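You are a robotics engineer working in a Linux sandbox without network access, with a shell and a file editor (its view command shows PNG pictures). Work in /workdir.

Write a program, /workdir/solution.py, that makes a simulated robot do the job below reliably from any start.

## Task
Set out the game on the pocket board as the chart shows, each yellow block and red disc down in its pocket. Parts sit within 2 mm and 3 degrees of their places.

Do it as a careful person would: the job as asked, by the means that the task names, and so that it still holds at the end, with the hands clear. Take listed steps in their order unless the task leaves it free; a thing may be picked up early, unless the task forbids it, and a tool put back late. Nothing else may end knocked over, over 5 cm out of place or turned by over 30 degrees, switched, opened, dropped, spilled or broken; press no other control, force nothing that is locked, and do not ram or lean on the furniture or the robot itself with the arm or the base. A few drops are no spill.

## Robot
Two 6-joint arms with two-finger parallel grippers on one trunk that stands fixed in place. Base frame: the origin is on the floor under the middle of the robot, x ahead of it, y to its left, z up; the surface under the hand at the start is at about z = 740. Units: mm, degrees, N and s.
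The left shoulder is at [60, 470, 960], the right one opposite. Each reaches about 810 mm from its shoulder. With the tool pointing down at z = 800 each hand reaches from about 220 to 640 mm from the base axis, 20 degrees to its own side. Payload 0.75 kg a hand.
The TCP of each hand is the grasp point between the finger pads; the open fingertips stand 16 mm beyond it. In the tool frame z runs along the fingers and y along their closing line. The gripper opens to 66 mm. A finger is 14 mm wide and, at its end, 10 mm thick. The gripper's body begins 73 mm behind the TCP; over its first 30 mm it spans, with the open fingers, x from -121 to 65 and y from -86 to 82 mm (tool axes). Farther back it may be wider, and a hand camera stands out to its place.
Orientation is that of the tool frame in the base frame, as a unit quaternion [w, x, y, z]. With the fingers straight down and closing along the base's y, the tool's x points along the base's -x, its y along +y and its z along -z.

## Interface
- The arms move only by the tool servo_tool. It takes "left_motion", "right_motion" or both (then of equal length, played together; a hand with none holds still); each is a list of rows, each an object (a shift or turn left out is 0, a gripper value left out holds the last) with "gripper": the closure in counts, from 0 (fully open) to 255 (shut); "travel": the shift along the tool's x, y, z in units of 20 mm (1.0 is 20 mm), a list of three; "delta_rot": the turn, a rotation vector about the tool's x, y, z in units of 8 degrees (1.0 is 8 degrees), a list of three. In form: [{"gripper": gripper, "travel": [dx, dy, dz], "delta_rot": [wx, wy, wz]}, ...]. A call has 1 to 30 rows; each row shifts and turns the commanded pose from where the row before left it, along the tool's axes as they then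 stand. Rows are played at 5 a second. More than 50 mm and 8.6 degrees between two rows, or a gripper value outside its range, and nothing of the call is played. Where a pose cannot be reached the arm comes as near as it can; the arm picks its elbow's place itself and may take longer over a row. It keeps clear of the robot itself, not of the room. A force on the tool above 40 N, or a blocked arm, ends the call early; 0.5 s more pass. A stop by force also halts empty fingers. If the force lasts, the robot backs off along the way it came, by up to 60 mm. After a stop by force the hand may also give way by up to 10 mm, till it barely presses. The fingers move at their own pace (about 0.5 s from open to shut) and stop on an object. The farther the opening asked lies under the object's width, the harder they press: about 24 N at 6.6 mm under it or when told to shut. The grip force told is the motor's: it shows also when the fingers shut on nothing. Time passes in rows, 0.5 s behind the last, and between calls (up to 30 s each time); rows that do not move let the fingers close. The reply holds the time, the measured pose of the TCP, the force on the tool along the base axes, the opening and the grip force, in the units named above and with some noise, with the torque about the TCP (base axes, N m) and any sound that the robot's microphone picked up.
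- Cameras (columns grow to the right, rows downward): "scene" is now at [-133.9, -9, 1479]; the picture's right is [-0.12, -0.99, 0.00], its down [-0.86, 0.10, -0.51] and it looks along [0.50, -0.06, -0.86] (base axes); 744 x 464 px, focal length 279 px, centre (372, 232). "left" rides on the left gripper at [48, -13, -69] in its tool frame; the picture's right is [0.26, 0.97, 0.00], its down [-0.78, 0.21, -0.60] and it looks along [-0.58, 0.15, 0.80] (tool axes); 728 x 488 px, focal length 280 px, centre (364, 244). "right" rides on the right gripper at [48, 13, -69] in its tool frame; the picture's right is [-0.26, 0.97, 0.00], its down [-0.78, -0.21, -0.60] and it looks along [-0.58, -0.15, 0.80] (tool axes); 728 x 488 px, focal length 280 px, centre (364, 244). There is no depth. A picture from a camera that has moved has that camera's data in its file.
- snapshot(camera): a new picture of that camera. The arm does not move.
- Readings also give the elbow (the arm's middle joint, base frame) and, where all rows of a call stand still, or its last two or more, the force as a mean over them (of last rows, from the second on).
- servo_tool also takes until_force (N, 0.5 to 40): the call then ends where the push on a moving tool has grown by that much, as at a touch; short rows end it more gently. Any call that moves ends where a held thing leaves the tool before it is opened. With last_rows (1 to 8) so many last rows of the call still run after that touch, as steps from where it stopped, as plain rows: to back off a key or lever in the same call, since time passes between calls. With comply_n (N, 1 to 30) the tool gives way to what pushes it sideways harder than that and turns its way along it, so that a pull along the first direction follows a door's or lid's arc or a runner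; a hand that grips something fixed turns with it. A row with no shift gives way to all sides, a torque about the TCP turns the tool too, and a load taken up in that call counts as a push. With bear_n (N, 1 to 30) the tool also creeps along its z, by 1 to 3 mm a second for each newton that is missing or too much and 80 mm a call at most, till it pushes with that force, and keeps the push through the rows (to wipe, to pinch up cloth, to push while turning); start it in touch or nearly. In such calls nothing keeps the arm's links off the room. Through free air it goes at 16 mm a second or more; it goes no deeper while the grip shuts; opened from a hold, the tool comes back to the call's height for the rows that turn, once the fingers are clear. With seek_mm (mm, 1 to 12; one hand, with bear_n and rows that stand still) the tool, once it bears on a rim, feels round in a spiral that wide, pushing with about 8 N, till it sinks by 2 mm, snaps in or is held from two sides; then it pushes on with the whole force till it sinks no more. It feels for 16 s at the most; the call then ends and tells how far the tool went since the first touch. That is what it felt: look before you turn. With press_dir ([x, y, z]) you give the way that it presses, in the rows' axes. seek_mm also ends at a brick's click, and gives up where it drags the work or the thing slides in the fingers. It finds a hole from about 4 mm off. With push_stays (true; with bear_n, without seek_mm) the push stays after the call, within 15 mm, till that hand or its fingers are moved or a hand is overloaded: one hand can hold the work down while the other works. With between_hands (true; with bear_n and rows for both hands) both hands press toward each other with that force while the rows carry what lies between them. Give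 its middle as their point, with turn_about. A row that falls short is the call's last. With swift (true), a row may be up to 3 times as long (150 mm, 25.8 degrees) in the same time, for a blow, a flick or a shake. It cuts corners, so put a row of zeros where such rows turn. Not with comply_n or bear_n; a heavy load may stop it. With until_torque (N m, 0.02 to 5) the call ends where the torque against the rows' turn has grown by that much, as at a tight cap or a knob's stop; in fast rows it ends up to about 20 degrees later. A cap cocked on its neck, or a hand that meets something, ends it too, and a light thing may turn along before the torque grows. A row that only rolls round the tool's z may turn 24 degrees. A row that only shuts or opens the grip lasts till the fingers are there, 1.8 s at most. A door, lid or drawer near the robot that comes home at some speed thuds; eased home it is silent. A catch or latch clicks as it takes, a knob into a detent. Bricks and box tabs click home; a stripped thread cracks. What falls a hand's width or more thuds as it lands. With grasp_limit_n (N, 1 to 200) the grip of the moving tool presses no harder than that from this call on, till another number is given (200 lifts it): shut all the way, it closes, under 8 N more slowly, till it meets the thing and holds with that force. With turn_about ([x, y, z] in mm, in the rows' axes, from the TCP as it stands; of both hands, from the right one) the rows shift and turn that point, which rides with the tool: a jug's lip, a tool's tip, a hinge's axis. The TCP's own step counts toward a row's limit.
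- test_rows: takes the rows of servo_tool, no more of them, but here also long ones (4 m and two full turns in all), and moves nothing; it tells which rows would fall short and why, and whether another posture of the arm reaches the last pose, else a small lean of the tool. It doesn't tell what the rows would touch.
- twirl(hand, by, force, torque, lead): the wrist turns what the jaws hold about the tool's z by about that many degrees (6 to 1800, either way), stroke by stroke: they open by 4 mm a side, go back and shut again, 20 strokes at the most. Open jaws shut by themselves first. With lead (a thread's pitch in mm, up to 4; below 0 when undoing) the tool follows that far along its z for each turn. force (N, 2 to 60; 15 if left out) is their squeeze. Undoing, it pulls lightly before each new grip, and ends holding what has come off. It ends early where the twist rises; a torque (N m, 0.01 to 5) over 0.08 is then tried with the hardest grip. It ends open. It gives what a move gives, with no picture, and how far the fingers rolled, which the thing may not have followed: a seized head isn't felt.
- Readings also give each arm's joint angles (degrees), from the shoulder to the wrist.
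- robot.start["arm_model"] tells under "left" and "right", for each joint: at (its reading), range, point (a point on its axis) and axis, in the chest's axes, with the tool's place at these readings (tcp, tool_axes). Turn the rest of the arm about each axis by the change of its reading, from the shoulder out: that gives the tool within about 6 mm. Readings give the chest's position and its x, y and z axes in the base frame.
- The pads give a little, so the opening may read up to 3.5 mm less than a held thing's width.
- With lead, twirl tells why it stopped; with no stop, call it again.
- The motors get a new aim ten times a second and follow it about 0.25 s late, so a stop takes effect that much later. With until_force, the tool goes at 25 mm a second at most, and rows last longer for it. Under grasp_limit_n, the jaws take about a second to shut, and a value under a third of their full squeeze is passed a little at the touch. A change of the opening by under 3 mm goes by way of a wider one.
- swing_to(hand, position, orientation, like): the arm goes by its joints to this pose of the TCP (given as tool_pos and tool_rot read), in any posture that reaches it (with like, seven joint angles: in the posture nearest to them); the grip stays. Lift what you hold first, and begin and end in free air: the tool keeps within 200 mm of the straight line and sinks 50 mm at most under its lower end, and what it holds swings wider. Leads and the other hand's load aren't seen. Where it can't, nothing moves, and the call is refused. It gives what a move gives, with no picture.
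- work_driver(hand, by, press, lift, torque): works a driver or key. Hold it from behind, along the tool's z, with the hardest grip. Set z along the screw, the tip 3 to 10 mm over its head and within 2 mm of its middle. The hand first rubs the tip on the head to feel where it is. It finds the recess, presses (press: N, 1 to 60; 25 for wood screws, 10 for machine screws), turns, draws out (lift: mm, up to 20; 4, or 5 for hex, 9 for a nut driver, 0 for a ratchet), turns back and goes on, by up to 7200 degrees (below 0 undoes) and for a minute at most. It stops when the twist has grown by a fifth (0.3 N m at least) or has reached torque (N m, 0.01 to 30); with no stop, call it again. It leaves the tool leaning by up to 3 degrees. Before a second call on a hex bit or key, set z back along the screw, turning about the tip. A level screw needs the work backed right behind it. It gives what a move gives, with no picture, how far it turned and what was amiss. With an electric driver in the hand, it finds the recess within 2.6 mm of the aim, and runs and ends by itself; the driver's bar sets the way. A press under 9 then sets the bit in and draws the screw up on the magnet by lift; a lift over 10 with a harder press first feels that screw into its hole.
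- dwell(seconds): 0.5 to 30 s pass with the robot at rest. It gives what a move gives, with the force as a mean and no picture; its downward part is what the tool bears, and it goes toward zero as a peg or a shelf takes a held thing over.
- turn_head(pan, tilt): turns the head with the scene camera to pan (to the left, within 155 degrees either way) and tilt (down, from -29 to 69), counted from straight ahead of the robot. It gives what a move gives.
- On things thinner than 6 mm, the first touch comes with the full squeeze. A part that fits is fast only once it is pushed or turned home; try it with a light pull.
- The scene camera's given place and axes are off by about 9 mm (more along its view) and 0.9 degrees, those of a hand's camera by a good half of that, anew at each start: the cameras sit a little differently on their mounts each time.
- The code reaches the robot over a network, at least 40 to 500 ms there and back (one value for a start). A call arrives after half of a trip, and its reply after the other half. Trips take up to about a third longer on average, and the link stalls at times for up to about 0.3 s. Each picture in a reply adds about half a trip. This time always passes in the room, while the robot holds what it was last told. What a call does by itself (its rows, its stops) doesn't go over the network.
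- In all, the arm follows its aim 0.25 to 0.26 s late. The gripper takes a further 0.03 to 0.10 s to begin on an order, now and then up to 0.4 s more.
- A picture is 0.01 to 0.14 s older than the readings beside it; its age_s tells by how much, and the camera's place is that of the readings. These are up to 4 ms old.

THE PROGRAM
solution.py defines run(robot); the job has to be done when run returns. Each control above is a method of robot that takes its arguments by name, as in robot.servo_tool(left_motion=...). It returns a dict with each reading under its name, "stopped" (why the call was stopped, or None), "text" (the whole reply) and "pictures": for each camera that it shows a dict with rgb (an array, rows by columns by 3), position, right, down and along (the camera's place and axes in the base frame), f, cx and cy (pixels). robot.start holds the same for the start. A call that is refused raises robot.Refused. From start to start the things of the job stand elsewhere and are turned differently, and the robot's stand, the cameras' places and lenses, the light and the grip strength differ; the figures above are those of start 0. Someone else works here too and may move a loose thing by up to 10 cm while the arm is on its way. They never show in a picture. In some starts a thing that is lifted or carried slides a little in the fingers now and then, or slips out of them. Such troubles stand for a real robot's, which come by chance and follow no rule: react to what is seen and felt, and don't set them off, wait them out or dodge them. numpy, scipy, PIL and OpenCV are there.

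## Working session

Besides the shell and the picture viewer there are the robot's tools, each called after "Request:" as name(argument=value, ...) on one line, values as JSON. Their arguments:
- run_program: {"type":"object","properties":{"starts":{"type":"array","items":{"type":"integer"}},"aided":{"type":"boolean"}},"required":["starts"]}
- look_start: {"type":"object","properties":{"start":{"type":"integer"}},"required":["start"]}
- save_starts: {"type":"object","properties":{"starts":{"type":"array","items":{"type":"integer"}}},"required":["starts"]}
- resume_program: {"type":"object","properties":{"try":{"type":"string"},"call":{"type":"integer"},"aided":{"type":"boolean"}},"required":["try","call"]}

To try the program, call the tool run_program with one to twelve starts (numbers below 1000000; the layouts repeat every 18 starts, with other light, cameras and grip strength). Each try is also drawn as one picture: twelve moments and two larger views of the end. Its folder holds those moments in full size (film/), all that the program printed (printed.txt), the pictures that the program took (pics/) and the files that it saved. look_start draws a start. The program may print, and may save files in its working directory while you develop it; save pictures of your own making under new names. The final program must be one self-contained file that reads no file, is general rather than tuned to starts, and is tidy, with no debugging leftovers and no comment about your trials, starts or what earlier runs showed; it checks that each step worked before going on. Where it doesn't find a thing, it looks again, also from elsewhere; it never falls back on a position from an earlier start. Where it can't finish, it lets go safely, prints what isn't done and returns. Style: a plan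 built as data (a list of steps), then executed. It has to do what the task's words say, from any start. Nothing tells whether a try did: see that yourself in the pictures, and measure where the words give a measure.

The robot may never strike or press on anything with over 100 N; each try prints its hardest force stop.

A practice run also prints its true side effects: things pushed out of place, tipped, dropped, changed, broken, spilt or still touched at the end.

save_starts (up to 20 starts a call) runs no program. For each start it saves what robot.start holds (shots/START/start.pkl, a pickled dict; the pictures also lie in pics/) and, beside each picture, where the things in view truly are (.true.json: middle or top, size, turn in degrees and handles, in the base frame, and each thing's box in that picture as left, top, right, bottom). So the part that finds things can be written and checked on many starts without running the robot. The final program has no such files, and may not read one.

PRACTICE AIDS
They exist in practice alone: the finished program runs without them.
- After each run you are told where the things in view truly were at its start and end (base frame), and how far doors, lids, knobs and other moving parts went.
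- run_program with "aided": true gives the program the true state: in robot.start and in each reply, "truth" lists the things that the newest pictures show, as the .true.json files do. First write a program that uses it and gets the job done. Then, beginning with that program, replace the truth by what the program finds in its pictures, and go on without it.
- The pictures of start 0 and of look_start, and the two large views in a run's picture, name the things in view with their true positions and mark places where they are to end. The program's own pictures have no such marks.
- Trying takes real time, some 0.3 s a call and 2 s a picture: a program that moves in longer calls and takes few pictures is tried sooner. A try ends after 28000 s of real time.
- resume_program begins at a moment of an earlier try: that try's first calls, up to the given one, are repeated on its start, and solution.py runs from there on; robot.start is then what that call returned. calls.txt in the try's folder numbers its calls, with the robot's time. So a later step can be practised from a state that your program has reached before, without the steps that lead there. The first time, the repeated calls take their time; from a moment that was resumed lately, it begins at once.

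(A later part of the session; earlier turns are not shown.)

View /tmp/o.png

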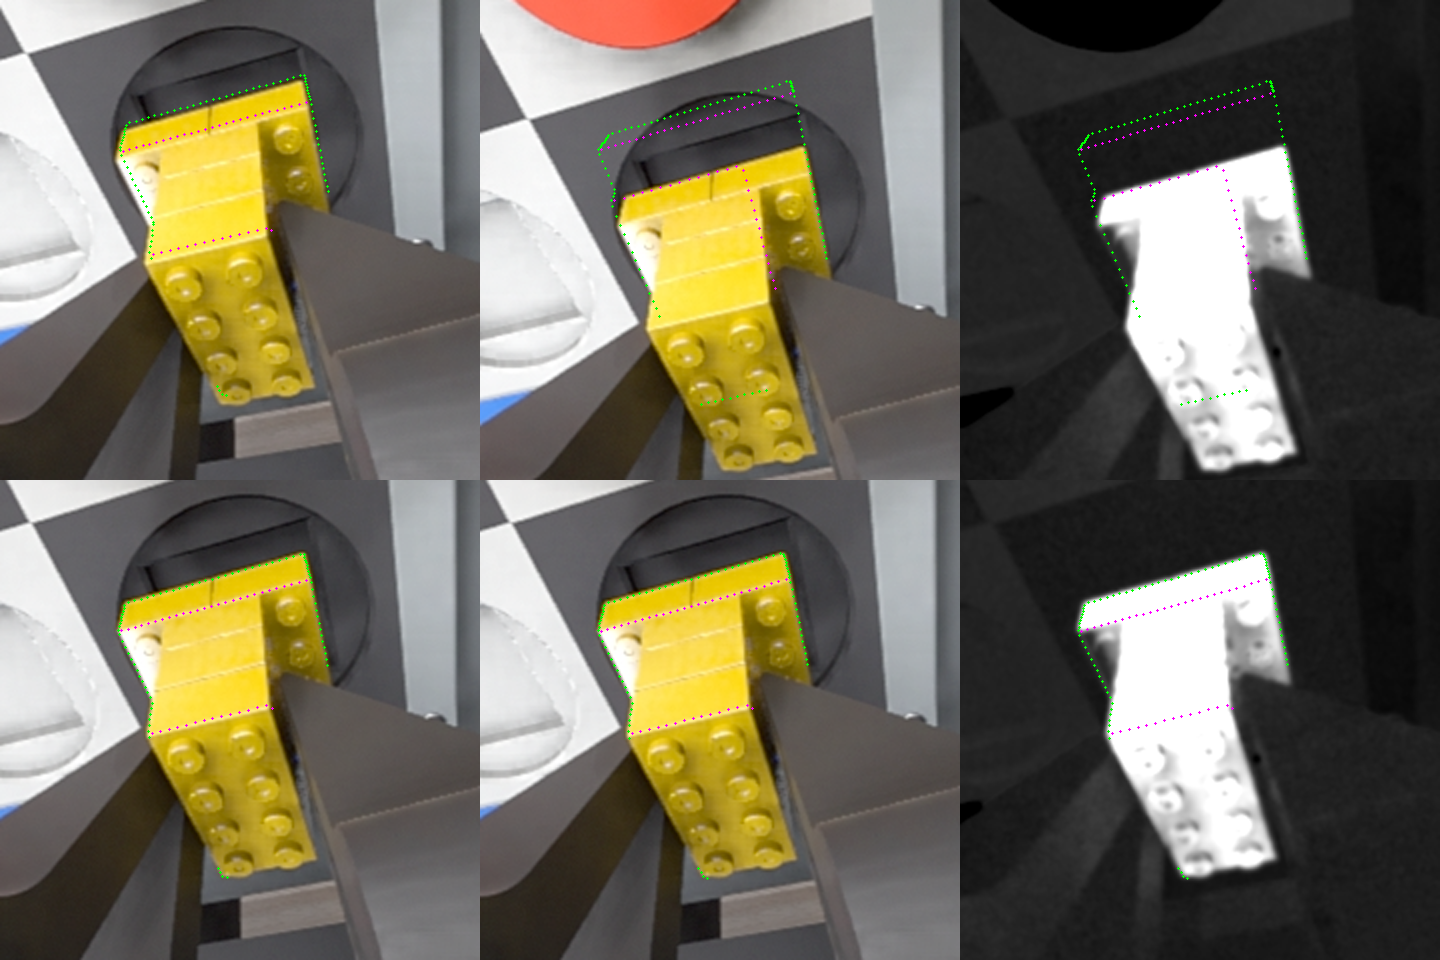

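```bash
cd /workdir; ls; ls runs parts dev; wc -l parts/*; cat dev/build.sh; cat parts/a_*.py parts/b_*.py
```

```text
dev
parts
pics
runs
shots
show.py
solution.py
start0
dev:
build.sh
cal6.pkl
devlog.py
kin0.py
layouts.pkl
lib.py
mont.py
ortho.py
plot.py
probe_lib.py
t1.py
t10.py
t2.py
t3.py
t4.py
t5.py
t6.py
t7.py
t8.py
t9.py
u1.py
u2.py
u3.py
u4.py
u5.py
u6.py
u7.py
v0.py
w1.py
w2.py
w3.py
w4.py
w5.py
w6.py
x1.py
x2.py
x3.py
zoom.py

parts:
a_geometry.py
b_arm.py
c_shapes.py
d_view.py
e_calib.py
f_pieces.py
g_table.py
h_job.py

runs:
002_start10
003_start0
004_start0
005_start6
006_start10
006_start5
006_start6
007_start0
008_start0
009_start0
010_start0
011_start0
013_start0
014_start0
   87 parts/a_geometry.py
  158 parts/b_arm.py
  154 parts/c_shapes.py
  194 parts/d_view.py
  103 parts/e_calib.py
  135 parts/f_pieces.py
  180 parts/g_table.py
  356 parts/h_job.py
 1367 total
#!/bin/bash
# usage: build.sh [final | extra.py]
cd /workdir
if [ "$1" = final ]; then cat parts/[a-y]_*.py | grep -v '# DEV$' > solution.py
else cat parts/[a-y]_*.py $1 dev/devlog.py > solution.py; fi
python3 -m py_compile solution.py && wc -l solution.py
rm -rf __pycache__
"""Sets out the game on the pocket board as the chart shows.

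Everything is reckoned in the board's frame: the origin lies on the table under the board's middle, x points
away from the robot, z up. Lengths are in mm, angles in radians unless a name or a call says degrees.
"""
from dataclasses import dataclass, field, replace
from functools import cached_property
from itertools import product

import cv2
import numpy as np
from numpy.linalg import inv, norm
from scipy.ndimage import maximum_filter
from scipy.optimize import least_squares, linear_sum_assignment
from scipy.spatial import ConvexHull
from scipy.spatial.transform import Rotation

TABLE_HEIGHT = 740.0
PITCH = 62.0
BOARD_HALF = 104.0
BOARD_TOP = 13.0
CELLS = list(product((-1, 0, 1), repeat=2))
FULL_OPENING = 66.0
SAFE_HEIGHT = 55.0


class Trouble(Exception):
    """A step did not work out; the table has to be looked over again."""


# ---------------------------------------------------------------- poses

def turn(axis, angle):
    """Poses that turn about axis 0, 1 or 2; angle may be an array."""
    angle = np.asarray(angle, float)
    out = np.tile(np.eye(4), angle.shape + (1, 1))
    i, j = (axis + 1) % 3, (axis + 2) % 3
    out[..., i, i] = out[..., j, j] = np.cos(angle)
    out[..., j, i] = np.sin(angle)
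    out[..., i, j] = -np.sin(angle)
    return out


def shift(x=0.0, y=0.0, z=0.0):
    out = np.eye(4)
    out[:3, 3] = x, y, z
    return out


def to_pose(six):
    """Pose from a shift and a rotation vector."""
    out = shift(*six[:3])
    out[:3, :3] = cv2.Rodrigues(np.asarray(six[3:6], float))[0]
    return out


def to_six(pose):
    return np.concatenate([pose[..., :3, 3], Rotation.from_matrix(pose[..., :3, :3]).as_rotvec()], -1)


def apply(pose, points):
    return points @ np.swapaxes(pose[..., :3, :3], -1, -2) + (pose[..., None, :3, 3] if pose.ndim > 2 else pose[:3, 3])


def spread(mm, degrees):
    """Six standard deviations for a pose."""
    return np.concatenate([np.broadcast_to(mm, 3), np.radians(np.broadcast_to(degrees, 3))])


def yaw_of(pose):
    return np.arctan2(pose[1, 0] - pose[0, 1], pose[0, 0] + pose[1, 1])


def tilt_of(pose):
    return np.arccos(np.clip(pose[2, 2], -1, 1))


def wrapped(angle, period):
    return (angle + period / 2) % period - period / 2


def camera_pose(picture):
    """The camera's pose in the base frame, as the robot gives it."""
    out = shift(*picture["position"])
    out[:3, :3] = Rotation.from_matrix(np.stack([picture[k] for k in ("right", "down", "along")], 1)).as_matrix()
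    return out


# ---------------------------------------------------------------- arms

class Chain:
    """Kinematics of an arm: waist, shoulder, elbow, forearm roll, wrist pitch, wrist roll."""

    JOINTS = [0, 1, 3, 4, 5, 6]

    def __init__(self, start, side):
        model = start["arm_model"][side]
        shoulder, elbow, wrist = np.array(model["point"])[[1, 3, 5]]
        self.side = side
        self.shoulder = shoulder + np.round(start["chest position"])
        self.upper, self.fore, self.hand = norm(elbow - shoulder), norm(wrist - elbow), norm(model["tcp"] - wrist)
        self.kink = np.arccos((elbow - shoulder)[2] / self.upper) - np.radians(model["at"][1])
        mirror = np.sign(model["axis"][0][2])
        self.signs = np.array([mirror, 1, 1, mirror, 1, mirror])
        self.low, self.high = np.radians(model["range"])[self.JOINTS].T
        self.low[2] = self.kink + np.radians(14)
        self.low[3], self.high[3], self.low[4] = np.radians([-85, 85, 7])

    def forward(self, q):
        q = np.moveaxis(q, -1, 0)
        return (shift(*self.shoulder) @ turn(2, q[0]) @ turn(1, q[1] + self.kink) @ shift(z=self.upper)
                @ turn(1, q[2] - self.kink) @ shift(z=self.fore)
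                @ turn(2, q[3]) @ turn(1, q[4]) @ turn(2, q[5]) @ shift(z=self.hand))

    def inverse(self, pose):
        x, y, z = np.moveaxis(pose[..., :3, 3] - self.hand * pose[..., :3, 2] - self.shoulder, -1, 0)
        a, b = self.upper, self.fore
        waist = np.arctan2(y, x)
        bend = np.arccos(np.clip((x * x + y * y + z * z - a * a - b * b) / (2 * a * b), -1, 1))
        upper = np.arctan2(np.hypot(x, y), z) - np.arctan2(b * np.sin(bend), a + b * np.cos(bend))
        m = turn(1, -upper - bend) @ turn(2, -waist) @ pose
        return np.stack([waist, upper - self.kink, bend + self.kink, np.arctan2(m[..., 1, 2], m[..., 0, 2]),
                         np.arccos(np.clip(m[..., 2, 2], -1, 1)), np.arctan2(m[..., 2, 1], -m[..., 2, 0])], -1)

    def margin(self, q):
        """Degrees that are left to the nearest joint limit."""
        return np.degrees(np.minimum(q - self.low, self.high - q).min(-1))

    def radius(self, q):
        return self.upper * np.sin(q[1] + self.kink) + self.fore * np.sin(q[1] + q[2])

    def measured(self, reply):
        """Joint angles that agree best with both the joint readings and the tool's pose reading."""
        q = np.radians(reply[self.side + "_joint angles"])[self.JOINTS] * self.signs
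        read = shift(*reply[self.side + "_tool_pos"])
        read[:3, :3] = Rotation.from_quat(np.roll(reply[self.side + "_tool_rot"], -1)).as_matrix()
        errors = to_six(inv(read) @ self.forward(q + 1e-4 * np.eye(7, 6))) / spread(0.08, 0.045)
        slopes = np.vstack([(errors[:6] - errors[6]).T / 1e-4, np.eye(6) / np.radians(0.04)])
        return q - np.linalg.lstsq(slopes, np.r_[errors[6], np.zeros(6)], rcond=None)[0]


class Arm:
    """One arm, driven in the board's frame.

    The joints sag, and they stick until the command leads them by some tenths of a degree. That lead is added to
    every command, and what is left over after a free move is learnt.
    """

    SAG = np.radians([[0, -0.6, 0.3, 0, -0.365, 0], [0, -1.95, 1.9, 0, -1.03, 0]])
    FRICTION = np.radians([[0.17, 0.75, 0.35, 0.2, 0.22, 0.3], [0.3, 0.9, 0, 0, 0, 0]])

    def __init__(self, robot, side):
        self.robot, self.side = robot, side
        self.chain = Chain(robot.start, side)
        self.read(robot.start)
        self.aim = self.q.copy()
        self.drift = np.zeros(6)
        self.closure = 0
        self.base = shift(z=-TABLE_HEIGHT)
        self.offsets = np.zeros(6)
        self.local = np.eye(4)

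    def read(self, reply):
        self.q = self.chain.measured(reply)
        self.opening = reply[self.side + "_gripper_width"]
        self.force = np.array(reply[self.side + "_force"])
        return reply

    def tool(self, q=None):
        return self.local @ self.base @ self.chain.forward((self.q if q is None else q) + self.offsets)

    def joints(self, pose):
        return self.chain.inverse(inv(self.local @ self.base) @ pose) - self.offsets

    def margin(self, pose):
        return self.chain.margin(self.joints(pose))

    def lead(self, q, way):
        terms = np.array([1, self.chain.radius(q) / 500 - 1])
        return terms @ self.SAG + self.drift + way * np.maximum(terms @ self.FRICTION, 0.5 * self.FRICTION[0])

    def play(self, aims):
        """Sends the command through these joint angles."""
        rows = []
        for aim in aims:
            step = to_six(inv(self.chain.forward(self.aim)) @ self.chain.forward(aim))
            count = int(max(norm(step[:3]) / 40, np.degrees(norm(step[3:])) / 7.5)) + 1
            poses = self.chain.forward(np.linspace(self.aim, aim, count + 1))
            for step in to_six(inv(poses[:-1]) @ poses[1:]):
                rows.append({"gripper": self.closure, "travel": (step[:3] / 20).tolist(),
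                             "delta_rot": (np.degrees(step[3:]) / 8).tolist()})
            self.aim = aim
        for first in range(0, len(rows), 30):
            reply = self.read(self.robot.servo_tool(**{self.side + "_motion": rows[first:first + 30]}))
            if reply["stopped"]:
                self.aim, self.drift = self.q.copy(), np.zeros(6)
                raise Trouble(f"the {self.side} arm was stopped: {reply['stopped']}")

    def follow(self, path, free=True):
        """Takes the joints through these angles. A joint that is to stay where it is keeps its command."""
        aims, last, way, run = [], self.q, np.zeros(6), np.zeros(6)
        for q in path:
            step = np.where(abs(q - last) > np.radians(0.05), q - last, 0)
            run = np.where(step * way < 0, 0, run) + abs(step)
            way, last = np.where(step != 0, np.sign(step), way), last + step
            aims.append(np.where(way != 0, last + self.lead(q, way), self.aim))
        self.play(aims + aims[-1:])
        MOVES.append((self.side, free, self.aim, self.q, way, run, self.drift.copy(), path[-1]))  # DEV
        if free:
            lead = self.aim - self.q
            beyond = lead - np.clip(lead, self.lead(self.q, -1), self.lead(self.q, 1))
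            self.drift += 0.5 * np.where(run > np.radians(0.4), lead - self.lead(self.q, way), beyond)

    def line(self, start, goal, step):
        """Joint angles that take the tool along a straight line, easing in and out."""
        first, last = self.joints(start), self.joints(goal)
        count = int(max(norm(goal[:3, 3] - start[:3, 3]) / step, np.degrees(abs(last - first).max()) / 5.5) * 1.25) + 2
        share = np.linspace(0, 1, count + 1)[1:, None]
        share = 0.5 * share + 0.25 * (1 - np.cos(np.pi * share))
        plain = first + share * (last - first)
        poses = self.tool(plain)
        poses[:, :3, 3] = start[:3, 3] + share * (goal[:3, 3] - start[:3, 3])
        path = self.joints(poses)
        usable = (self.chain.margin(path) > 0) & (abs(path - plain).max(1) < 1)
        return np.where(usable[:, None], path, plain)

    def move(self, goal, step=25.0, free=True):
        if self.margin(goal) < -3:
            raise Trouble(f"the {self.side} arm cannot reach a pose")
        self.follow(self.line(self.tool(), goal, step), free)

    def nudge(self, by):
        """Shifts the command alone, for small steps and for pushing against something."""
        end = self.aim + self.joints(shift(*by) @ self.tool()) - self.q
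        self.play(np.linspace(self.aim, end, 4)[1:])

    def relax(self):
        """Takes the command back to where the arm stands, so that it pushes no more."""
        end = self.q + np.clip(self.aim - self.q, self.lead(self.q, -0.4), self.lead(self.q, 0.4))
        self.play(np.linspace(self.aim, end, 4)[1:])

    def set_opening(self, width):
        self.closure = int(round(255 * np.clip(1 - width / FULL_OPENING, 0, 1)))
        self.play([self.aim] * 4)
```

```bash
cd /workdir; cat parts/c_*.py parts/d_*.py
```

```text
# ---------------------------------------------------------------- shapes

class Solid:
    """A convex body."""

    def __init__(self, corners):
        self.corners = np.asarray(corners, float)
        self.planes = np.unique(ConvexHull(self.corners).equations.round(5), axis=0)

    def cuts(self, eye, points, grow=0.0, beyond=False):
        """Whether the solid lies on the way from the eye to each point (with beyond: anywhere on that ray)."""
        outside = self.planes[:, :3] @ eye + self.planes[:, 3] - grow
        rate = (points - eye) @ self.planes[:, :3].T
        at = -outside / np.where(rate == 0, 1e-9, rate)
        enter = np.where(rate < 0, at, 0).max(1)
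        leave = np.where(rate >= 0, at, np.inf).min(1)
        return enter < np.minimum(leave, np.inf if beyond else 1)

    def distance(self, points):
        return (points @ self.planes[:, :3].T + self.planes[:, 3]).max(-1)


class Prism(Solid):
    """An upright prism, with points along its edges and the two faces that meet at each."""

    def __init__(self, outline, bottom, top):
        outline = np.asarray(outline, float)
        super().__init__([(x, y, z) for z in (bottom, top) for x, y in outline])
        up, samples = np.array([0, 0, 1.0]), []
        ring = np.c_[outline, np.zeros(len(outline))]
        sides = np.cross(np.roll(ring, -1, 0) - ring, up)
        sides /= norm(sides, axis=1)[:, None]
        for k, (a, b) in enumerate(zip(ring, np.roll(ring, -1, 0))):
            for start, end, faces in ((a + top * up, b + top * up, (sides[k], up)),
                                      (a + bottom * up, b + bottom * up, (sides[k], -up)),
                                      (a + bottom * up, a + top * up, (sides[k], sides[k - 1]))):
                count = int(norm(end - start) / 1.2) + 1
                samples += [(start + (end - start) * (i + 0.5) / count, (end - start) / norm(end - start), *faces)
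                            for i in range(count)]
        self.points, self.tangents, self.first, self.second = np.swapaxes(np.array(samples), 0, 1)


def box(half_x, half_y, bottom, top):
    return Prism([(half_x, half_y), (-half_x, half_y), (-half_x, -half_y), (half_x, -half_y)], bottom, top)


def cylinder(radius, bottom, top, sides):
    angles = np.arange(sides) * 2 * np.pi / sides
    return Prism(radius * np.c_[np.cos(angles), np.sin(angles)], bottom, top)


@dataclass(eq=False)
class Kind:
    """A sort of piece. Its origin is the middle of its underside."""
    name: str
    colour: str
    parts: list
    studs: list
    hull: list
    height: float
    mouth: float    # height of its pocket's rim
    seat: float     # height of its pocket's floor
    widths: tuple   # its width between the fingers, for each of the evenly spaced headings it can be held at
    tips: float     # height of the fingertips over its underside when it is held
    tolerance: float  # how far off its pocket's middle it may be before it is lowered


DISC = Kind("red disc", "red", parts=[cylinder(24.5, 0, 12, 64)], studs=[], hull=[cylinder(24.8, 0, 12, 20)],
            height=12.0, mouth=BOARD_TOP, seat=9.0, widths=(49.0,) * 24, tips=5.0, tolerance=1.2)
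BLOCK = Kind("yellow block", "yellow", parts=[box(15.9, 15.9, 0, 9.6), box(15.9, 7.9, 9.6, 38.4)],
             studs=[box(14.4, 14.4, 9.6, 11.3), box(14.4, 6.4, 38.4, 40.1)],
             hull=[box(15.9, 15.9, 0, 11.3), box(15.9, 7.9, 0, 40.1)],
             height=38.4, mouth=9.0, seat=4.0, widths=(15.8, 31.8) * 2, tips=14.5, tolerance=0.75)
KINDS = (DISC, BLOCK)
UNKNOWN_SHAPE = cylinder(30, 0, 42, 12)
BOARD_SHAPE = box(BOARD_HALF, BOARD_HALF, 0, BOARD_TOP)
BOARD_CORE = box(BOARD_HALF, BOARD_HALF, 0, BOARD_TOP - 1.5)
ROBOT_STAND = Solid(list(product((-400, 192), (-700, 700), (0, 833))))


def seat_pose(kind, cell):
    return shift(PITCH * cell[0], PITCH * cell[1], kind.seat)


def over_board(pose):
    return abs(pose[:2, 3]).max() < BOARD_HALF


@dataclass(eq=False)
class Piece:
    """A piece, or a patch of its colour that may be one. It is known once a hand's camera has measured it."""
    kind: Kind
    pose: np.ndarray
    known: bool = False
    promise: float = 1.0

    @property
    def middle(self):
        return apply(self.pose, np.array([0, 0, self.kind.height / 2]))

    def gap_to(self, point):
        return norm(self.middle[:2] - point[:2])

    def solids(self):
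        return [(solid, self.pose) for solid in self.kind.parts + self.kind.studs]

    def hull(self):
        return [(solid, self.pose) for solid in (self.kind.hull if self.known else [UNKNOWN_SHAPE])]

    def sits_in(self, cell):
        off = inv(seat_pose(self.kind, cell)) @ self.pose
        square = self.kind is DISC or abs(wrapped(yaw_of(off), np.pi / 2)) < np.radians(3)
        return self.known and square and norm(off[:2, 3]) < 2 and abs(off[2, 3]) < 2 and tilt_of(off) < np.radians(3.5)


FINGER_SECTIONS = np.array([(0, -0.8, 8.8, 1.8), (30, -11.7, 14.7, 15.2), (48, -18.3, 22.0, 30.0), (70, -26.0, 27.0, 42.0)])


def finger_solids(side):
    """A finger in tool axes, with its pad at y = 0, from sections (height over the tip, x from, x to, thickness)."""
    rings = [[(x, side * y, 16 - h) for x in (back, front) for y in (-0.25 + 0.06 * h, thick)]
             for h, back, front, thick in FINGER_SECTIONS]
    return [Solid(a + b) for a, b in zip(rings, rings[1:])]


FINGERS = {side: finger_solids(side) for side in (-1, 1)}


def fingers_at(tool, opening):
    return [(solid, tool @ shift(y=side * opening / 2)) for side in FINGERS for solid in FINGERS[side]]



def finger_points():
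    """Points round the left finger, whose tip is blunter than it looks."""
    points = []
    for h in (0, 6, 12, 20, 28, 38, 48):
        back, front, thick = (np.interp(h, FINGER_SECTIONS[:, 0], FINGER_SECTIONS[:, k]) for k in (1, 2, 3))
        points += product(np.linspace(min(back, -3), max(front, 11), 3), (0, max(thick, 10)), [16 - h])
    return np.array(points)


FINGER_POINTS = finger_points()
BODY_POINTS = np.array([*product((48, 66), (-38, -13, 13, 38), (-68, -100)),
                        *product((-35, 0, 35), np.linspace(-86, 86, 9), [-68]),
                        *product((-60, -90, -121), (-30, 0, 30), [-73]),
                        *product((-50, 50), (-50, 0, 50), (-130, -190))], float)


def gripper_points(tools, openings):
    """Points of the fingers and of the gripper's body, for many tool poses at once."""
    left = FINGER_POINTS + np.multiply.outer(openings, [0, 0.5, 0])[..., None, :]
    return apply(tools, np.concatenate([left, left * [1, -1, 1]], -2)), apply(tools, BODY_POINTS)

# ---------------------------------------------------------------- pictures

class View:
    """A picture, the pose of its camera and the fingers that stand in front of it."""

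    def __init__(self, picture, pose, fingers=()):
        self.rgb = picture["rgb"].astype(np.float32)
        self.focal = picture["f"]
        self.centre = np.array([picture["cx"], picture["cy"]]) - 0.5
        self.pose = pose
        self.fingers = [(solid, inv(pose) @ place) for solid, place in fingers]
        self.grey = cv2.GaussianBlur(self.rgb.mean(2), (0, 0), 0.8)

    @property
    def eye(self):
        return self.pose[:3, 3]

    @cached_property
    def colours(self):
        """How red, yellow and blue each pixel is. Grey, which most of the picture is taken to be, gives zero."""
        rgb = cv2.GaussianBlur(self.rgb, (0, 0), 0.7)
        sample = rgb[::4, ::4].reshape(-1, 3)
        sample = np.vstack([sample[(sample.min(1) > 45) & (sample.max(1) < 245)], np.ones(3, np.float32)])
        r, g, b = np.moveaxis(rgb / np.median(sample / sample.mean(1, keepdims=True), 0), -1, 0)
        return {"red": r - g - 2 * np.maximum(g - b - 0.25 * (r - b), 0),
                "yellow": np.minimum(r, g) - b - np.maximum(r - g - 0.3 * (r - b), 0),
                "blue": b - r}

    def purity(self, colour):
        """Like colours, but much the same in light and shade."""
        return np.maximum(self.colours[colour], 0) / (1.3 * self.grey + 60)

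    def sample(self, image, points):
        return cv2.remap(image, self.project(points).astype(np.float32), None, cv2.INTER_LINEAR)

    def project(self, points):
        local = apply(inv(self.pose), points)
        return local[..., :2] / np.maximum(local[..., 2:], 1.0) * self.focal + self.centre

    def inside(self, pixels, border=0):
        return ((pixels >= border) & (pixels <= np.array(self.grey.shape[::-1]) - 1 - border)).all(-1)

    def ground(self, pixels, height):
        """Where the rays through these pixels meet a level plane."""
        flat = (np.asarray(pixels, float) - self.centre) / self.focal
        rays = np.concatenate([flat, np.ones_like(flat[..., :1])], -1) @ self.pose[:3, :3].T
        return self.eye + rays * (height - self.eye[2]) / np.minimum(rays[..., 2:], -1e-3)

    def blockers(self, solids=()):
        return [(solid, self.pose @ place) for solid, place in self.fingers] + list(solids)

    def hidden(self, points, solids=(), grow=1.0):
        out = np.zeros(len(points), bool)
        for solid, place in self.blockers(solids):
            back = inv(place)
            out |= solid.cuts(apply(back, self.eye), apply(back, points), grow)
        return out

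    def shows_well(self, point):
        around = point + 30 * np.r_[np.eye(3), -np.eye(3)[:2]]
        return norm(point - self.eye) < 230 and self.inside(self.project(around)).all() and not self.hidden(around).any()

    def cover(self, solids):
        """Mask of the pixels that these solids cover."""
        mask = np.zeros(self.grey.shape, np.uint8)
        for solid, place in solids:
            pixels = np.clip(self.project(apply(place, solid.corners)), -2e4, 2e4)
            cv2.fillConvexPoly(mask, cv2.convexHull(np.round(pixels * 8).astype(np.int32)), 1, shift=3)
        return mask


@dataclass
class Fit:
    """A pose fitted to edges: how many edge points were looked for, how many agree, and how firmly they fix it."""
    pose: np.ndarray
    sought: int = 0
    agreeing: int = 0
    information: np.ndarray = field(default_factory=lambda: np.zeros((6, 6)))

    @property
    def share(self):
        return self.agreeing / max(self.sought, 1)


def edge_normals(view, pose, edges):
    """Pixels of the edge points, their normals in the picture, which are creases, and what each point is worth.

    Edges are points, tangents and the directions in which the image falls off; a crease may fall either way.
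    """
    points, tangents, falling = edges
    pixels, ahead, aside = (view.project(apply(pose, points + 0.05 * d)) for d in (0, tangents, falling))
    normals = (ahead - pixels)[:, ::-1] * [-1, 1]
    lengths = norm(normals, axis=1) + 1e-12
    normals *= (np.where(((aside - pixels) * normals).sum(1) < 0, -1, 1) / lengths)[:, None]
    return pixels, normals, ~falling.any(1), np.minimum(lengths / 0.05 / 3, 1)


def falls_at(image, pixels, normals, creases):
    """How steeply the image falls along the normals; the last axis but one runs over the edge points."""
    before, after = (cv2.remap(image, (pixels + k * normals).astype(np.float32), None, cv2.INTER_LINEAR,
                               borderMode=cv2.BORDER_REPLICATE) for k in (-0.5, 0.5))
    return np.where(creases, abs(before - after), before - after)


def search_edges(view, image, edges, poses, steepness):
    """Scores from 0 to 1 that tell how well the edges meet the image in each of these poses."""
    _, normals, creases, worth = edge_normals(view, poses[len(poses) // 2], edges)
    falls = np.maximum(falls_at(image, view.project(apply(poses, edges[0])), normals, creases), 0)
    return (falls / (falls + steepness)) @ worth / worth.sum()


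def fit_edges(view, image, edges, start, deviations, radii, steepness, swell, pivot=np.eye(4), guess=None):
    """Fits a body's pose, from the guess on, so that edges(view, pose) lie where the image falls off.

    The pose is held near start by the deviations, which count about the pivot. swell is the shift of all
    outlines in pixels that the camera's blur is expected to cause, with its deviation.
    """
    fit, bias = Fit(start if guess is None else guess), swell[0]
    prior = np.diag(1 / np.r_[deviations, swell[1]] ** 2)
    for radius in radii:
        model = edges(view, fit.pose)
        model = model[:, view.inside(view.project(apply(fit.pose, model[0])), radius + 2)]
        if model.shape[1] < 8:
            return Fit(fit.pose)
        pixels, normals, creases, worth = edge_normals(view, fit.pose, model)
        steps = np.arange(-radius - 0.5, radius + 0.6, 0.5)
        falls = falls_at(image, pixels + steps[:, None, None] * normals, normals, creases)
        peaks = (falls[1:-1] >= falls[:-2]) & (falls[1:-1] >= falls[2:]) & (falls[1:-1] > steepness)
        best = (peaks * falls[1:-1] * (1 - 0.5 * (steps[1:-1, None] / radius) ** 2)).argmax(0) + 1
        before, peak, after = (falls[best + k, np.arange(len(best))] for k in (-1, 0, 1))
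        offsets = steps[best] + 0.25 * np.clip((before - after) / np.minimum(before - 2 * peak + after, -1e-6), -1, 1)
        found, targets, scale = peaks.any(0), pixels + normals * offsets[:, None], max(0.35, radius / 5)
        for _ in range(4):
            nudged = np.array([fit.pose @ pivot @ to_pose(v) @ inv(pivot) for v in 1e-4 * np.eye(7, 6)])
            misses = ((view.project(apply(nudged, model[0])) - targets) * normals).sum(-1) + bias * ~creases
            slopes = np.c_[(misses[:6] - misses[6]).T / 1e-4, ~creases]
            weights = found * worth / (1 + (misses[6] / scale) ** 2) / (2 * scale) ** 2
            information = slopes.T @ (slopes * weights[:, None])
            away = np.r_[to_six(inv(start @ pivot) @ fit.pose @ pivot), bias - swell[0]]
            step = -np.linalg.solve(information + prior, slopes.T @ (weights * misses[6]) + prior @ away)
            fit.pose, bias = fit.pose @ pivot @ to_pose(step) @ inv(pivot), bias + step[6]
        fit = Fit(fit.pose, len(pixels), int((found & (abs(misses[6]) < 1)).sum()), information[:6, :6])
    return fit


# ---------------------------------------------------------------- the board

def checker_edges():
    """Points on the edges between dark and light cells, and between dark cells and the frame."""
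    samples = []
    for (i, j), (di, dj) in product(CELLS, ((1, 0), (-1, 0), (0, 1), (0, -1))):
        if (i + j) % 2 == 0:
            out, along = np.array([di, dj, 0.0]), np.array([-dj, di, 0.0])
            middle = np.array([i * PITCH, j * PITCH, BOARD_TOP]) + out * PITCH / 2
            samples += [(middle + along * s, along, -out) for s in np.linspace(-28, 28, 29)]
    return np.swapaxes(np.array(samples), 0, 1)


CHECKER_EDGES = checker_edges()


def search_board(view, span, degrees, solids=()):
    """Matches the checker pattern within span of where it is expected. Gives the correlation and the pose."""
    def correlate(image, template):
        return cv2.matchTemplate(image, template, cv2.TM_CCORR)

    free = 1 - cv2.dilate(view.cover(view.blockers(solids)), np.ones((15, 15), np.uint8)).astype(np.float32)
    parity = np.round(np.arange(-92, 93, 2.0) / PITCH) % 2
    pattern = np.where(parity[:, None] == parity, -1, 1).astype(np.float32)
    axis = np.arange(-92 - span, 93 + span, 2.0)
    plane = np.stack(np.broadcast_arrays(axis[:, None], axis, BOARD_TOP), -1)
    best = (-1.0, np.eye(4))
    for yaw in np.radians(np.arange(-degrees, degrees + 1, 2)):
        turned = apply(turn(2, yaw), plane)
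        known = (view.sample(free, turned) > 0.99).astype(np.float32)
        grey = (view.sample(view.grey, turned) - 128) * known
        count = correlate(known, pattern ** 2) + 1
        total, marks = correlate(grey, pattern ** 2), correlate(known, pattern)
        variance = np.maximum(correlate(grey ** 2, pattern ** 2) - total ** 2 / count, 100 * count)
        score = (correlate(grey, pattern) - total * marks / count) / np.sqrt(variance * np.maximum(count - marks ** 2 / count, 1))
        score *= np.clip(count / pattern.size, 0, 1) ** 0.25
        i, j = np.unravel_index(score.argmax(), score.shape)
        if score[i, j] > best[0]:
            best = (score[i, j], turn(2, yaw) @ shift(2 * i - span, 2 * j - span))
    return best


def fit_board(view, start, deviations, radii, solids=()):
    def edges(view, pose):
        return CHECKER_EDGES[:, ~view.hidden(apply(pose, CHECKER_EDGES[0]), solids, 1.5)]

    return fit_edges(view, view.grey, edges, start, deviations, radii, 8.0, (0.35, 0.3))
```

```bash
cd /workdir; cat parts/e_*.py parts/f_*.py
```

```text
# ---------------------------------------------------------------- hand-eye calibration

def hand_pose(heading, lean, sideways=0.0):
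    """Fingers down, the camera on the side away from the heading, and the tips leaning toward the heading."""
    return turn(2, heading) @ turn(0, sideways) @ turn(1, np.pi - lean)


VIEW_TURNS = hand_pose(*np.radians(list(product(range(0, 360, 15), range(-30, 46, 15), (0, -15, 15)))).T)


class Hand(Arm):
    """An arm that learns from pictures of the board where its fingers and its camera truly are."""

    def __init__(self, robot, side):
        super().__init__(robot, side)
        self.given_mount = inv(self.chain.forward(self.q)) @ camera_pose(robot.start["pictures"][side])
        self.mount = self.given_mount
        self.sightings = []
        self.load, self.grip, self.grip_width = None, np.eye(4), 0.0
        self.parked = False

    @property
    def shoulder(self):
        return apply(self.base, self.chain.shoulder)

    def carried(self):
        return self.tool() @ self.grip

    def holds(self):
        return -4.5 < self.opening - self.grip_width < 2.5

    def check_load(self):
        if not self.holds():
            raise Trouble(f"a {self.load.kind.name} has slipped from the fingers")

    def look(self):
        picture = self.robot.snapshot(camera=self.side)["pictures"][self.side]
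        self.q = self.chain.inverse(camera_pose(picture) @ inv(self.given_mount))
        keep("view", side=self.side, pose=self.tool() @ self.mount, tool=self.tool(), opening=self.opening, grip=self.grip, f=picture["f"])  # DEV
        return View(picture, self.tool() @ self.mount, fingers_at(self.tool(), self.opening))

    def look_near_board(self, solids):
        """Takes a picture and corrects the arm's model for the present posture by what shows of the board."""
        view = self.look()
        fit = fit_board(view, np.eye(4), spread(1.5, 0.4), (5, 3, 2, 2), solids)
        note("board", fit.sought, fit.agreeing, to_six(fit.pose) / spread(1, 1))  # DEV
        if fit.agreeing > 50 and fit.share > 0.5:
            view.pose, self.local = inv(fit.pose) @ view.pose, inv(fit.pose) @ self.local
        return view

    def sight_board(self):
        """Looks for the board and, if it shows well, refits the arm's model. Gives the view, or None."""
        view = self.look()
        score, pose = search_board(view, 60, 10)
        fit = fit_board(view, pose, spread(20, 6), (14, 8, 4, 2, 2))
        note("sight", self.side, "%.2f" % score, fit.sought, fit.agreeing, to_six(fit.pose) / spread(1, 1))  # DEV
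        if score < 0.4 or fit.agreeing < 200 or fit.share < 0.6:
            return None
        view.pose = inv(fit.pose) @ view.pose
        covariance = inv(fit.information) + np.diag(spread(0.2, 0.06) ** 2)
        self.sightings.append((self.q, view.pose, np.linalg.cholesky(inv(covariance)).T))
        self.refit()
        return view

    def refit(self):
        """Least squares for the arm's stand, its joints' zeros and the camera's mount."""
        joints, cameras, weights = map(np.array, zip(*self.sightings))
        stand = self.base @ shift(*self.chain.shoulder)
        if len(joints) == 1:
            self.first_stand = stand
        deviations = np.r_[spread(30, 1.5), np.radians([1, 1.5, 1.5, 3, 3, 3]), spread(6, 0.4)]

        def model(x):
            x = x * deviations
            base = self.first_stand @ to_pose(x[:6]) @ shift(*-self.chain.shoulder)
            return base, x[6:12], shift(*x[12:15]) @ self.given_mount @ to_pose(np.r_[0, 0, 0, x[15:]])

        def misses(x):
            base, offsets, mount = model(x)
            boards = to_six(base @ self.chain.forward(joints + offsets) @ mount @ inv(cameras))
            return np.r_[(weights @ boards[..., None]).ravel(), x]

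        result = least_squares(misses, np.zeros(18), loss="soft_l1", f_scale=2.0)
        self.base, self.offsets, self.mount = model(result.x)

    def aimed_at(self, point, distance):
        """Tool poses within reach from which the camera sees the point clear of the fingers."""
        poses = VIEW_TURNS.copy()
        poses[:, :3, 3] = point - poses[:, :3, :3] @ apply(self.mount, distance * np.array([0, -0.37, 0.93]))
        return poses[self.margin(poses) > 6]

    def most_varied(self, poses, count):
        """Those poses whose joint angles differ most from one another and from the sightings so far."""
        joints = self.joints(poses)
        scaled = joints * [1, 1, 1, 1, 1, 0.3]
        gaps = np.min([norm(scaled - q * [1, 1, 1, 1, 1, 0.3], axis=1) for q, _, _ in self.sightings], 0)
        chosen = []
        for _ in range(count):
            chosen.append(gaps.argmax())
            gaps = np.minimum(gaps, norm(scaled - scaled[chosen[-1]], axis=1))
        return poses[sorted(chosen, key=lambda k: joints[k, 5])]


# ---------------------------------------------------------------- pieces in pictures

def spot_patches(view, kind):
    """Places where a patch of the kind's colour and size shows, as (strength, point), the strongest first."""
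    step, scale = 3.0, 15.0
    plane = np.stack(np.meshgrid(np.arange(-330, 460, step), np.arange(-540, 540, step), kind.height / 2,
                                 indexing="ij"), -1)[:, :, 0]
    shown = view.sample(np.minimum(view.purity(kind.colour), 0.25) * 4, plane)
    smooth = cv2.GaussianBlur(shown, (0, 0), scale / step)
    xx, xy, yy = (cv2.Sobel(smooth, -1, *order, scale=-(scale / step) ** 2 / 4) for order in ((2, 0), (1, 1), (0, 2)))
    bump = (xx + yy) / 2 - np.hypot((xx - yy) / 2, xy)
    peaks = (bump == maximum_filter(bump, 21)) & (bump > 0.05)
    return sorted(zip(bump[peaks], plane[peaks]), key=lambda patch: -patch[0])


def piece_edges(kind, others=()):
    """The outline of a piece against its background and the creases round its top faces."""
    def edges(view, pose):
        eye, found = apply(inv(pose), view.eye), []
        for part in kind.parts:
            rays = part.points - eye
            facing = [(rays * faces).sum(1) < 0 for faces in (part.first, part.second)]
            outline = facing[0] != facing[1]
            keep = outline | (facing[0] & facing[1] & (part.second[:, 2] > 0.5))
            points, outline, outward = part.points[keep], outline[keep], (part.first + part.second)[keep]
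            clear = ~view.hidden(apply(pose, points), [*others, (BOARD_CORE, np.eye(4))])
            for other in kind.parts + kind.studs:
                if other is not part:
                    near = points + 0.3 * outward * [1, 1, 0]
                    clear &= ~np.where(outline, other.cuts(eye, near, 0.1, beyond=True), other.cuts(eye, near, 0.1))
            found.append(np.array([points, part.tangents[keep], outward * outline[:, None]])[:, clear])
        return np.concatenate(found, 1)
    return edges


def settle_piece(view, kind, start, pivot, deviations, others=()):
    """Fits a piece near start. It searches along the three loosest axes of the pivot, then fits all six."""
    image, edges, pose = view.colours[kind.colour], piece_edges(kind, others), start
    scale = np.r_[1, 1, 1, 1 / 20, 1 / 20, 1 / 20]
    loose = np.argsort(-deviations / scale)[:3]
    pixel = norm(start[:3, 3] - view.eye) / view.focal
    for step, blur, count in ((1.5, 0.6 / pixel, 7), (max(0.5, pixel), 0.1, 6)):
        grid = np.zeros(((2 * count + 1) ** 3, 6))
        grid[:, loose] = np.array(list(product(range(-count, count + 1), repeat=3))) * step * scale[loose]
        moves = np.tile(np.eye(4), (len(grid), 1, 1))
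        moves[:, :3, 3], moves[:, :3, :3] = grid[:, :3], Rotation.from_rotvec(grid[:, 3:]).as_matrix()
        poses = pose @ pivot @ moves @ inv(pivot)
        model = edges(view, pose)
        if model.shape[1] < 8:
            return Fit(start)
        scores = search_edges(view, cv2.GaussianBlur(image, (0, 0), blur), model, poses, 6 / max(blur, 1))
        away = to_six(inv(start @ pivot) @ poses @ pivot) / deviations
        pose = poses[(scores - 0.02 * np.log1p((away ** 2).sum(1))).argmax()]
    return fit_edges(view, image, edges, start, deviations, (2, 1.5, 1.5), 2.5, (0.15, 0.1), pivot, pose)



def match_outline(view, evidence, piece, span):
    """Slides a piece over the table, by span at most, till it covers the most evidence. Gives the sum and the piece."""
    mask = view.cover(piece.solids())
    x, y, w, h = cv2.boundingRect(mask)
    if not w:
        return 0.0, piece
    pad = int(span * view.focal / norm(piece.middle - view.eye)) + 1
    window = np.pad(evidence, pad)[y:y + h + 2 * pad, x:x + w + 2 * pad]
    sums = cv2.matchTemplate(window, mask[y:y + h, x:x + w].astype(np.float32), cv2.TM_CCORR)
    _, best, _, at = cv2.minMaxLoc(sums)
    middle = view.ground(view.project(piece.middle) + at - pad, piece.middle[2])
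    return best, replace(piece, pose=shift(*(middle - piece.middle)) @ piece.pose)


def locate_piece(view, kind, near, others):
    """Measures the piece that lies near this point. Gives None if there is none."""
    free = 1 - view.cover(view.blockers(others))
    evidence = (np.clip(view.purity(kind.colour) * 12 - 0.6, -0.6, 1) * free).astype(np.float32)
    yaws = np.radians(np.arange(0, 180, 12 if kind is BLOCK else 180))
    for span in (30, 8):
        place = shift(*near[:2])
        place[2, 3] = kind.mouth - 1 if over_board(place) else 0
        matches = [match_outline(view, evidence, Piece(kind, place @ turn(2, yaw)), span) for yaw in yaws]
        matches.sort(key=lambda match: -match[0])
        near = matches[0][1].middle
    rough, loose_yaw = matches[0][1], 8 if kind is BLOCK else 0.01
    starts = [rough.pose, rough.pose @ turn(2, np.pi / 2)][:len(yaws)]
    deviations = spread((4, 4, 2), (0.5, 0.5, loose_yaw))
    if over_board(rough.pose):
        deviations = spread((4, 4, 2.5), (5, 5, loose_yaw))
        cell = np.round(rough.pose[:2, 3] / PITCH)
        starts += [seat_pose(kind, cell) @ turn(2, yaw) for yaw in (0, np.pi / 2)[:len(yaws)]]
    fit = max((settle_piece(view, kind, start, shift(z=kind.height / 2), deviations, others) for start in starts),
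              key=lambda fit: fit.share)
    found = Piece(kind, fit.pose, known=True)
    mask = view.cover(found.solids()) * free
    fill = (evidence * mask).sum() / max(mask.sum(), 1)
    note("locate", kind.colour, to_six(fit.pose) / spread(1, 1), "d %.0f sought %d share %.2f fill %.2f" % (norm(view.eye - found.middle), fit.sought, fit.share, fill))  # DEV
    return found if fit.agreeing > 30 and fit.share > 0.45 and fill > 0.1 else None


# ---------------------------------------------------------------- the chart

CHART_HEIGHT = 92.0
CHART_SHAPE = Solid([(x, y, z) for y in (-205, 115) for x, z in ((-115, 0), (-115, 8), (120, 0), (120, 108))])


def quarter_turned(cells, turns):
    return np.round(np.asarray(cells) @ turn(2, turns * np.pi / 2)[:2, :2].T, 6)


def stripe_turns(view, frame):
    """Quarter turns from the near side of a 3 by 3 grid to the side that bears the blue stripe."""
    near_side = np.stack(np.meshgrid(np.linspace(-1.8, -1.5, 7), np.linspace(-0.8, 0.8, 9)), -1)
    return int(np.argmax([view.sample(view.colours["blue"], quarter_turned(near_side, turns) @ frame[:2] + frame[2])
                          .max(1).mean() for turns in range(4)]))


def read_chart(view):
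    """Finds the grid of nine red and yellow marks. Gives the kind for each cell and the chart's pose, or None."""
    kinds, pixels = [], np.zeros((0, 2))
    for kind in KINDS:
        _, _, stats, middles = cv2.connectedComponentsWithStats((view.purity(kind.colour) > 0.2).astype(np.uint8))
        marks = middles[1:][stats[1:, cv2.CC_STAT_AREA] > 25]
        kinds, pixels = kinds + [kind] * len(marks), np.vstack([pixels, marks])
    points, grid = view.ground(pixels, CHART_HEIGHT / 2), np.c_[CELLS, np.ones(9)]
    for middle in points if len(points) >= 9 else ():
        nine = np.argsort(norm(points - middle, axis=1))[:9]
        rows = nine[np.argsort(points[nine, 0])].reshape(3, 3)
        order = np.take_along_axis(rows, np.argsort(points[rows, 1]), 1).ravel()
        frame = np.linalg.lstsq(grid, points[order], rcond=None)[0]
        if abs(grid @ frame - points[order]).max() < 0.15 * norm(frame[1]) and not over_board(shift(*middle)):
            turns = stripe_turns(view, np.array([[PITCH, 0, 0], [0, PITCH, 0], [0, 0, BOARD_TOP]])) - stripe_turns(view, frame)
            cells = quarter_turned(CELLS, turns).astype(int).tolist()
            pose = shift(*points[order[4], :2]) @ turn(2, np.arctan2(-frame[1, 0], frame[1, 1]))
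            return {tuple(cell): kinds[k] for cell, k in zip(cells, order)}, pose
    return None
```

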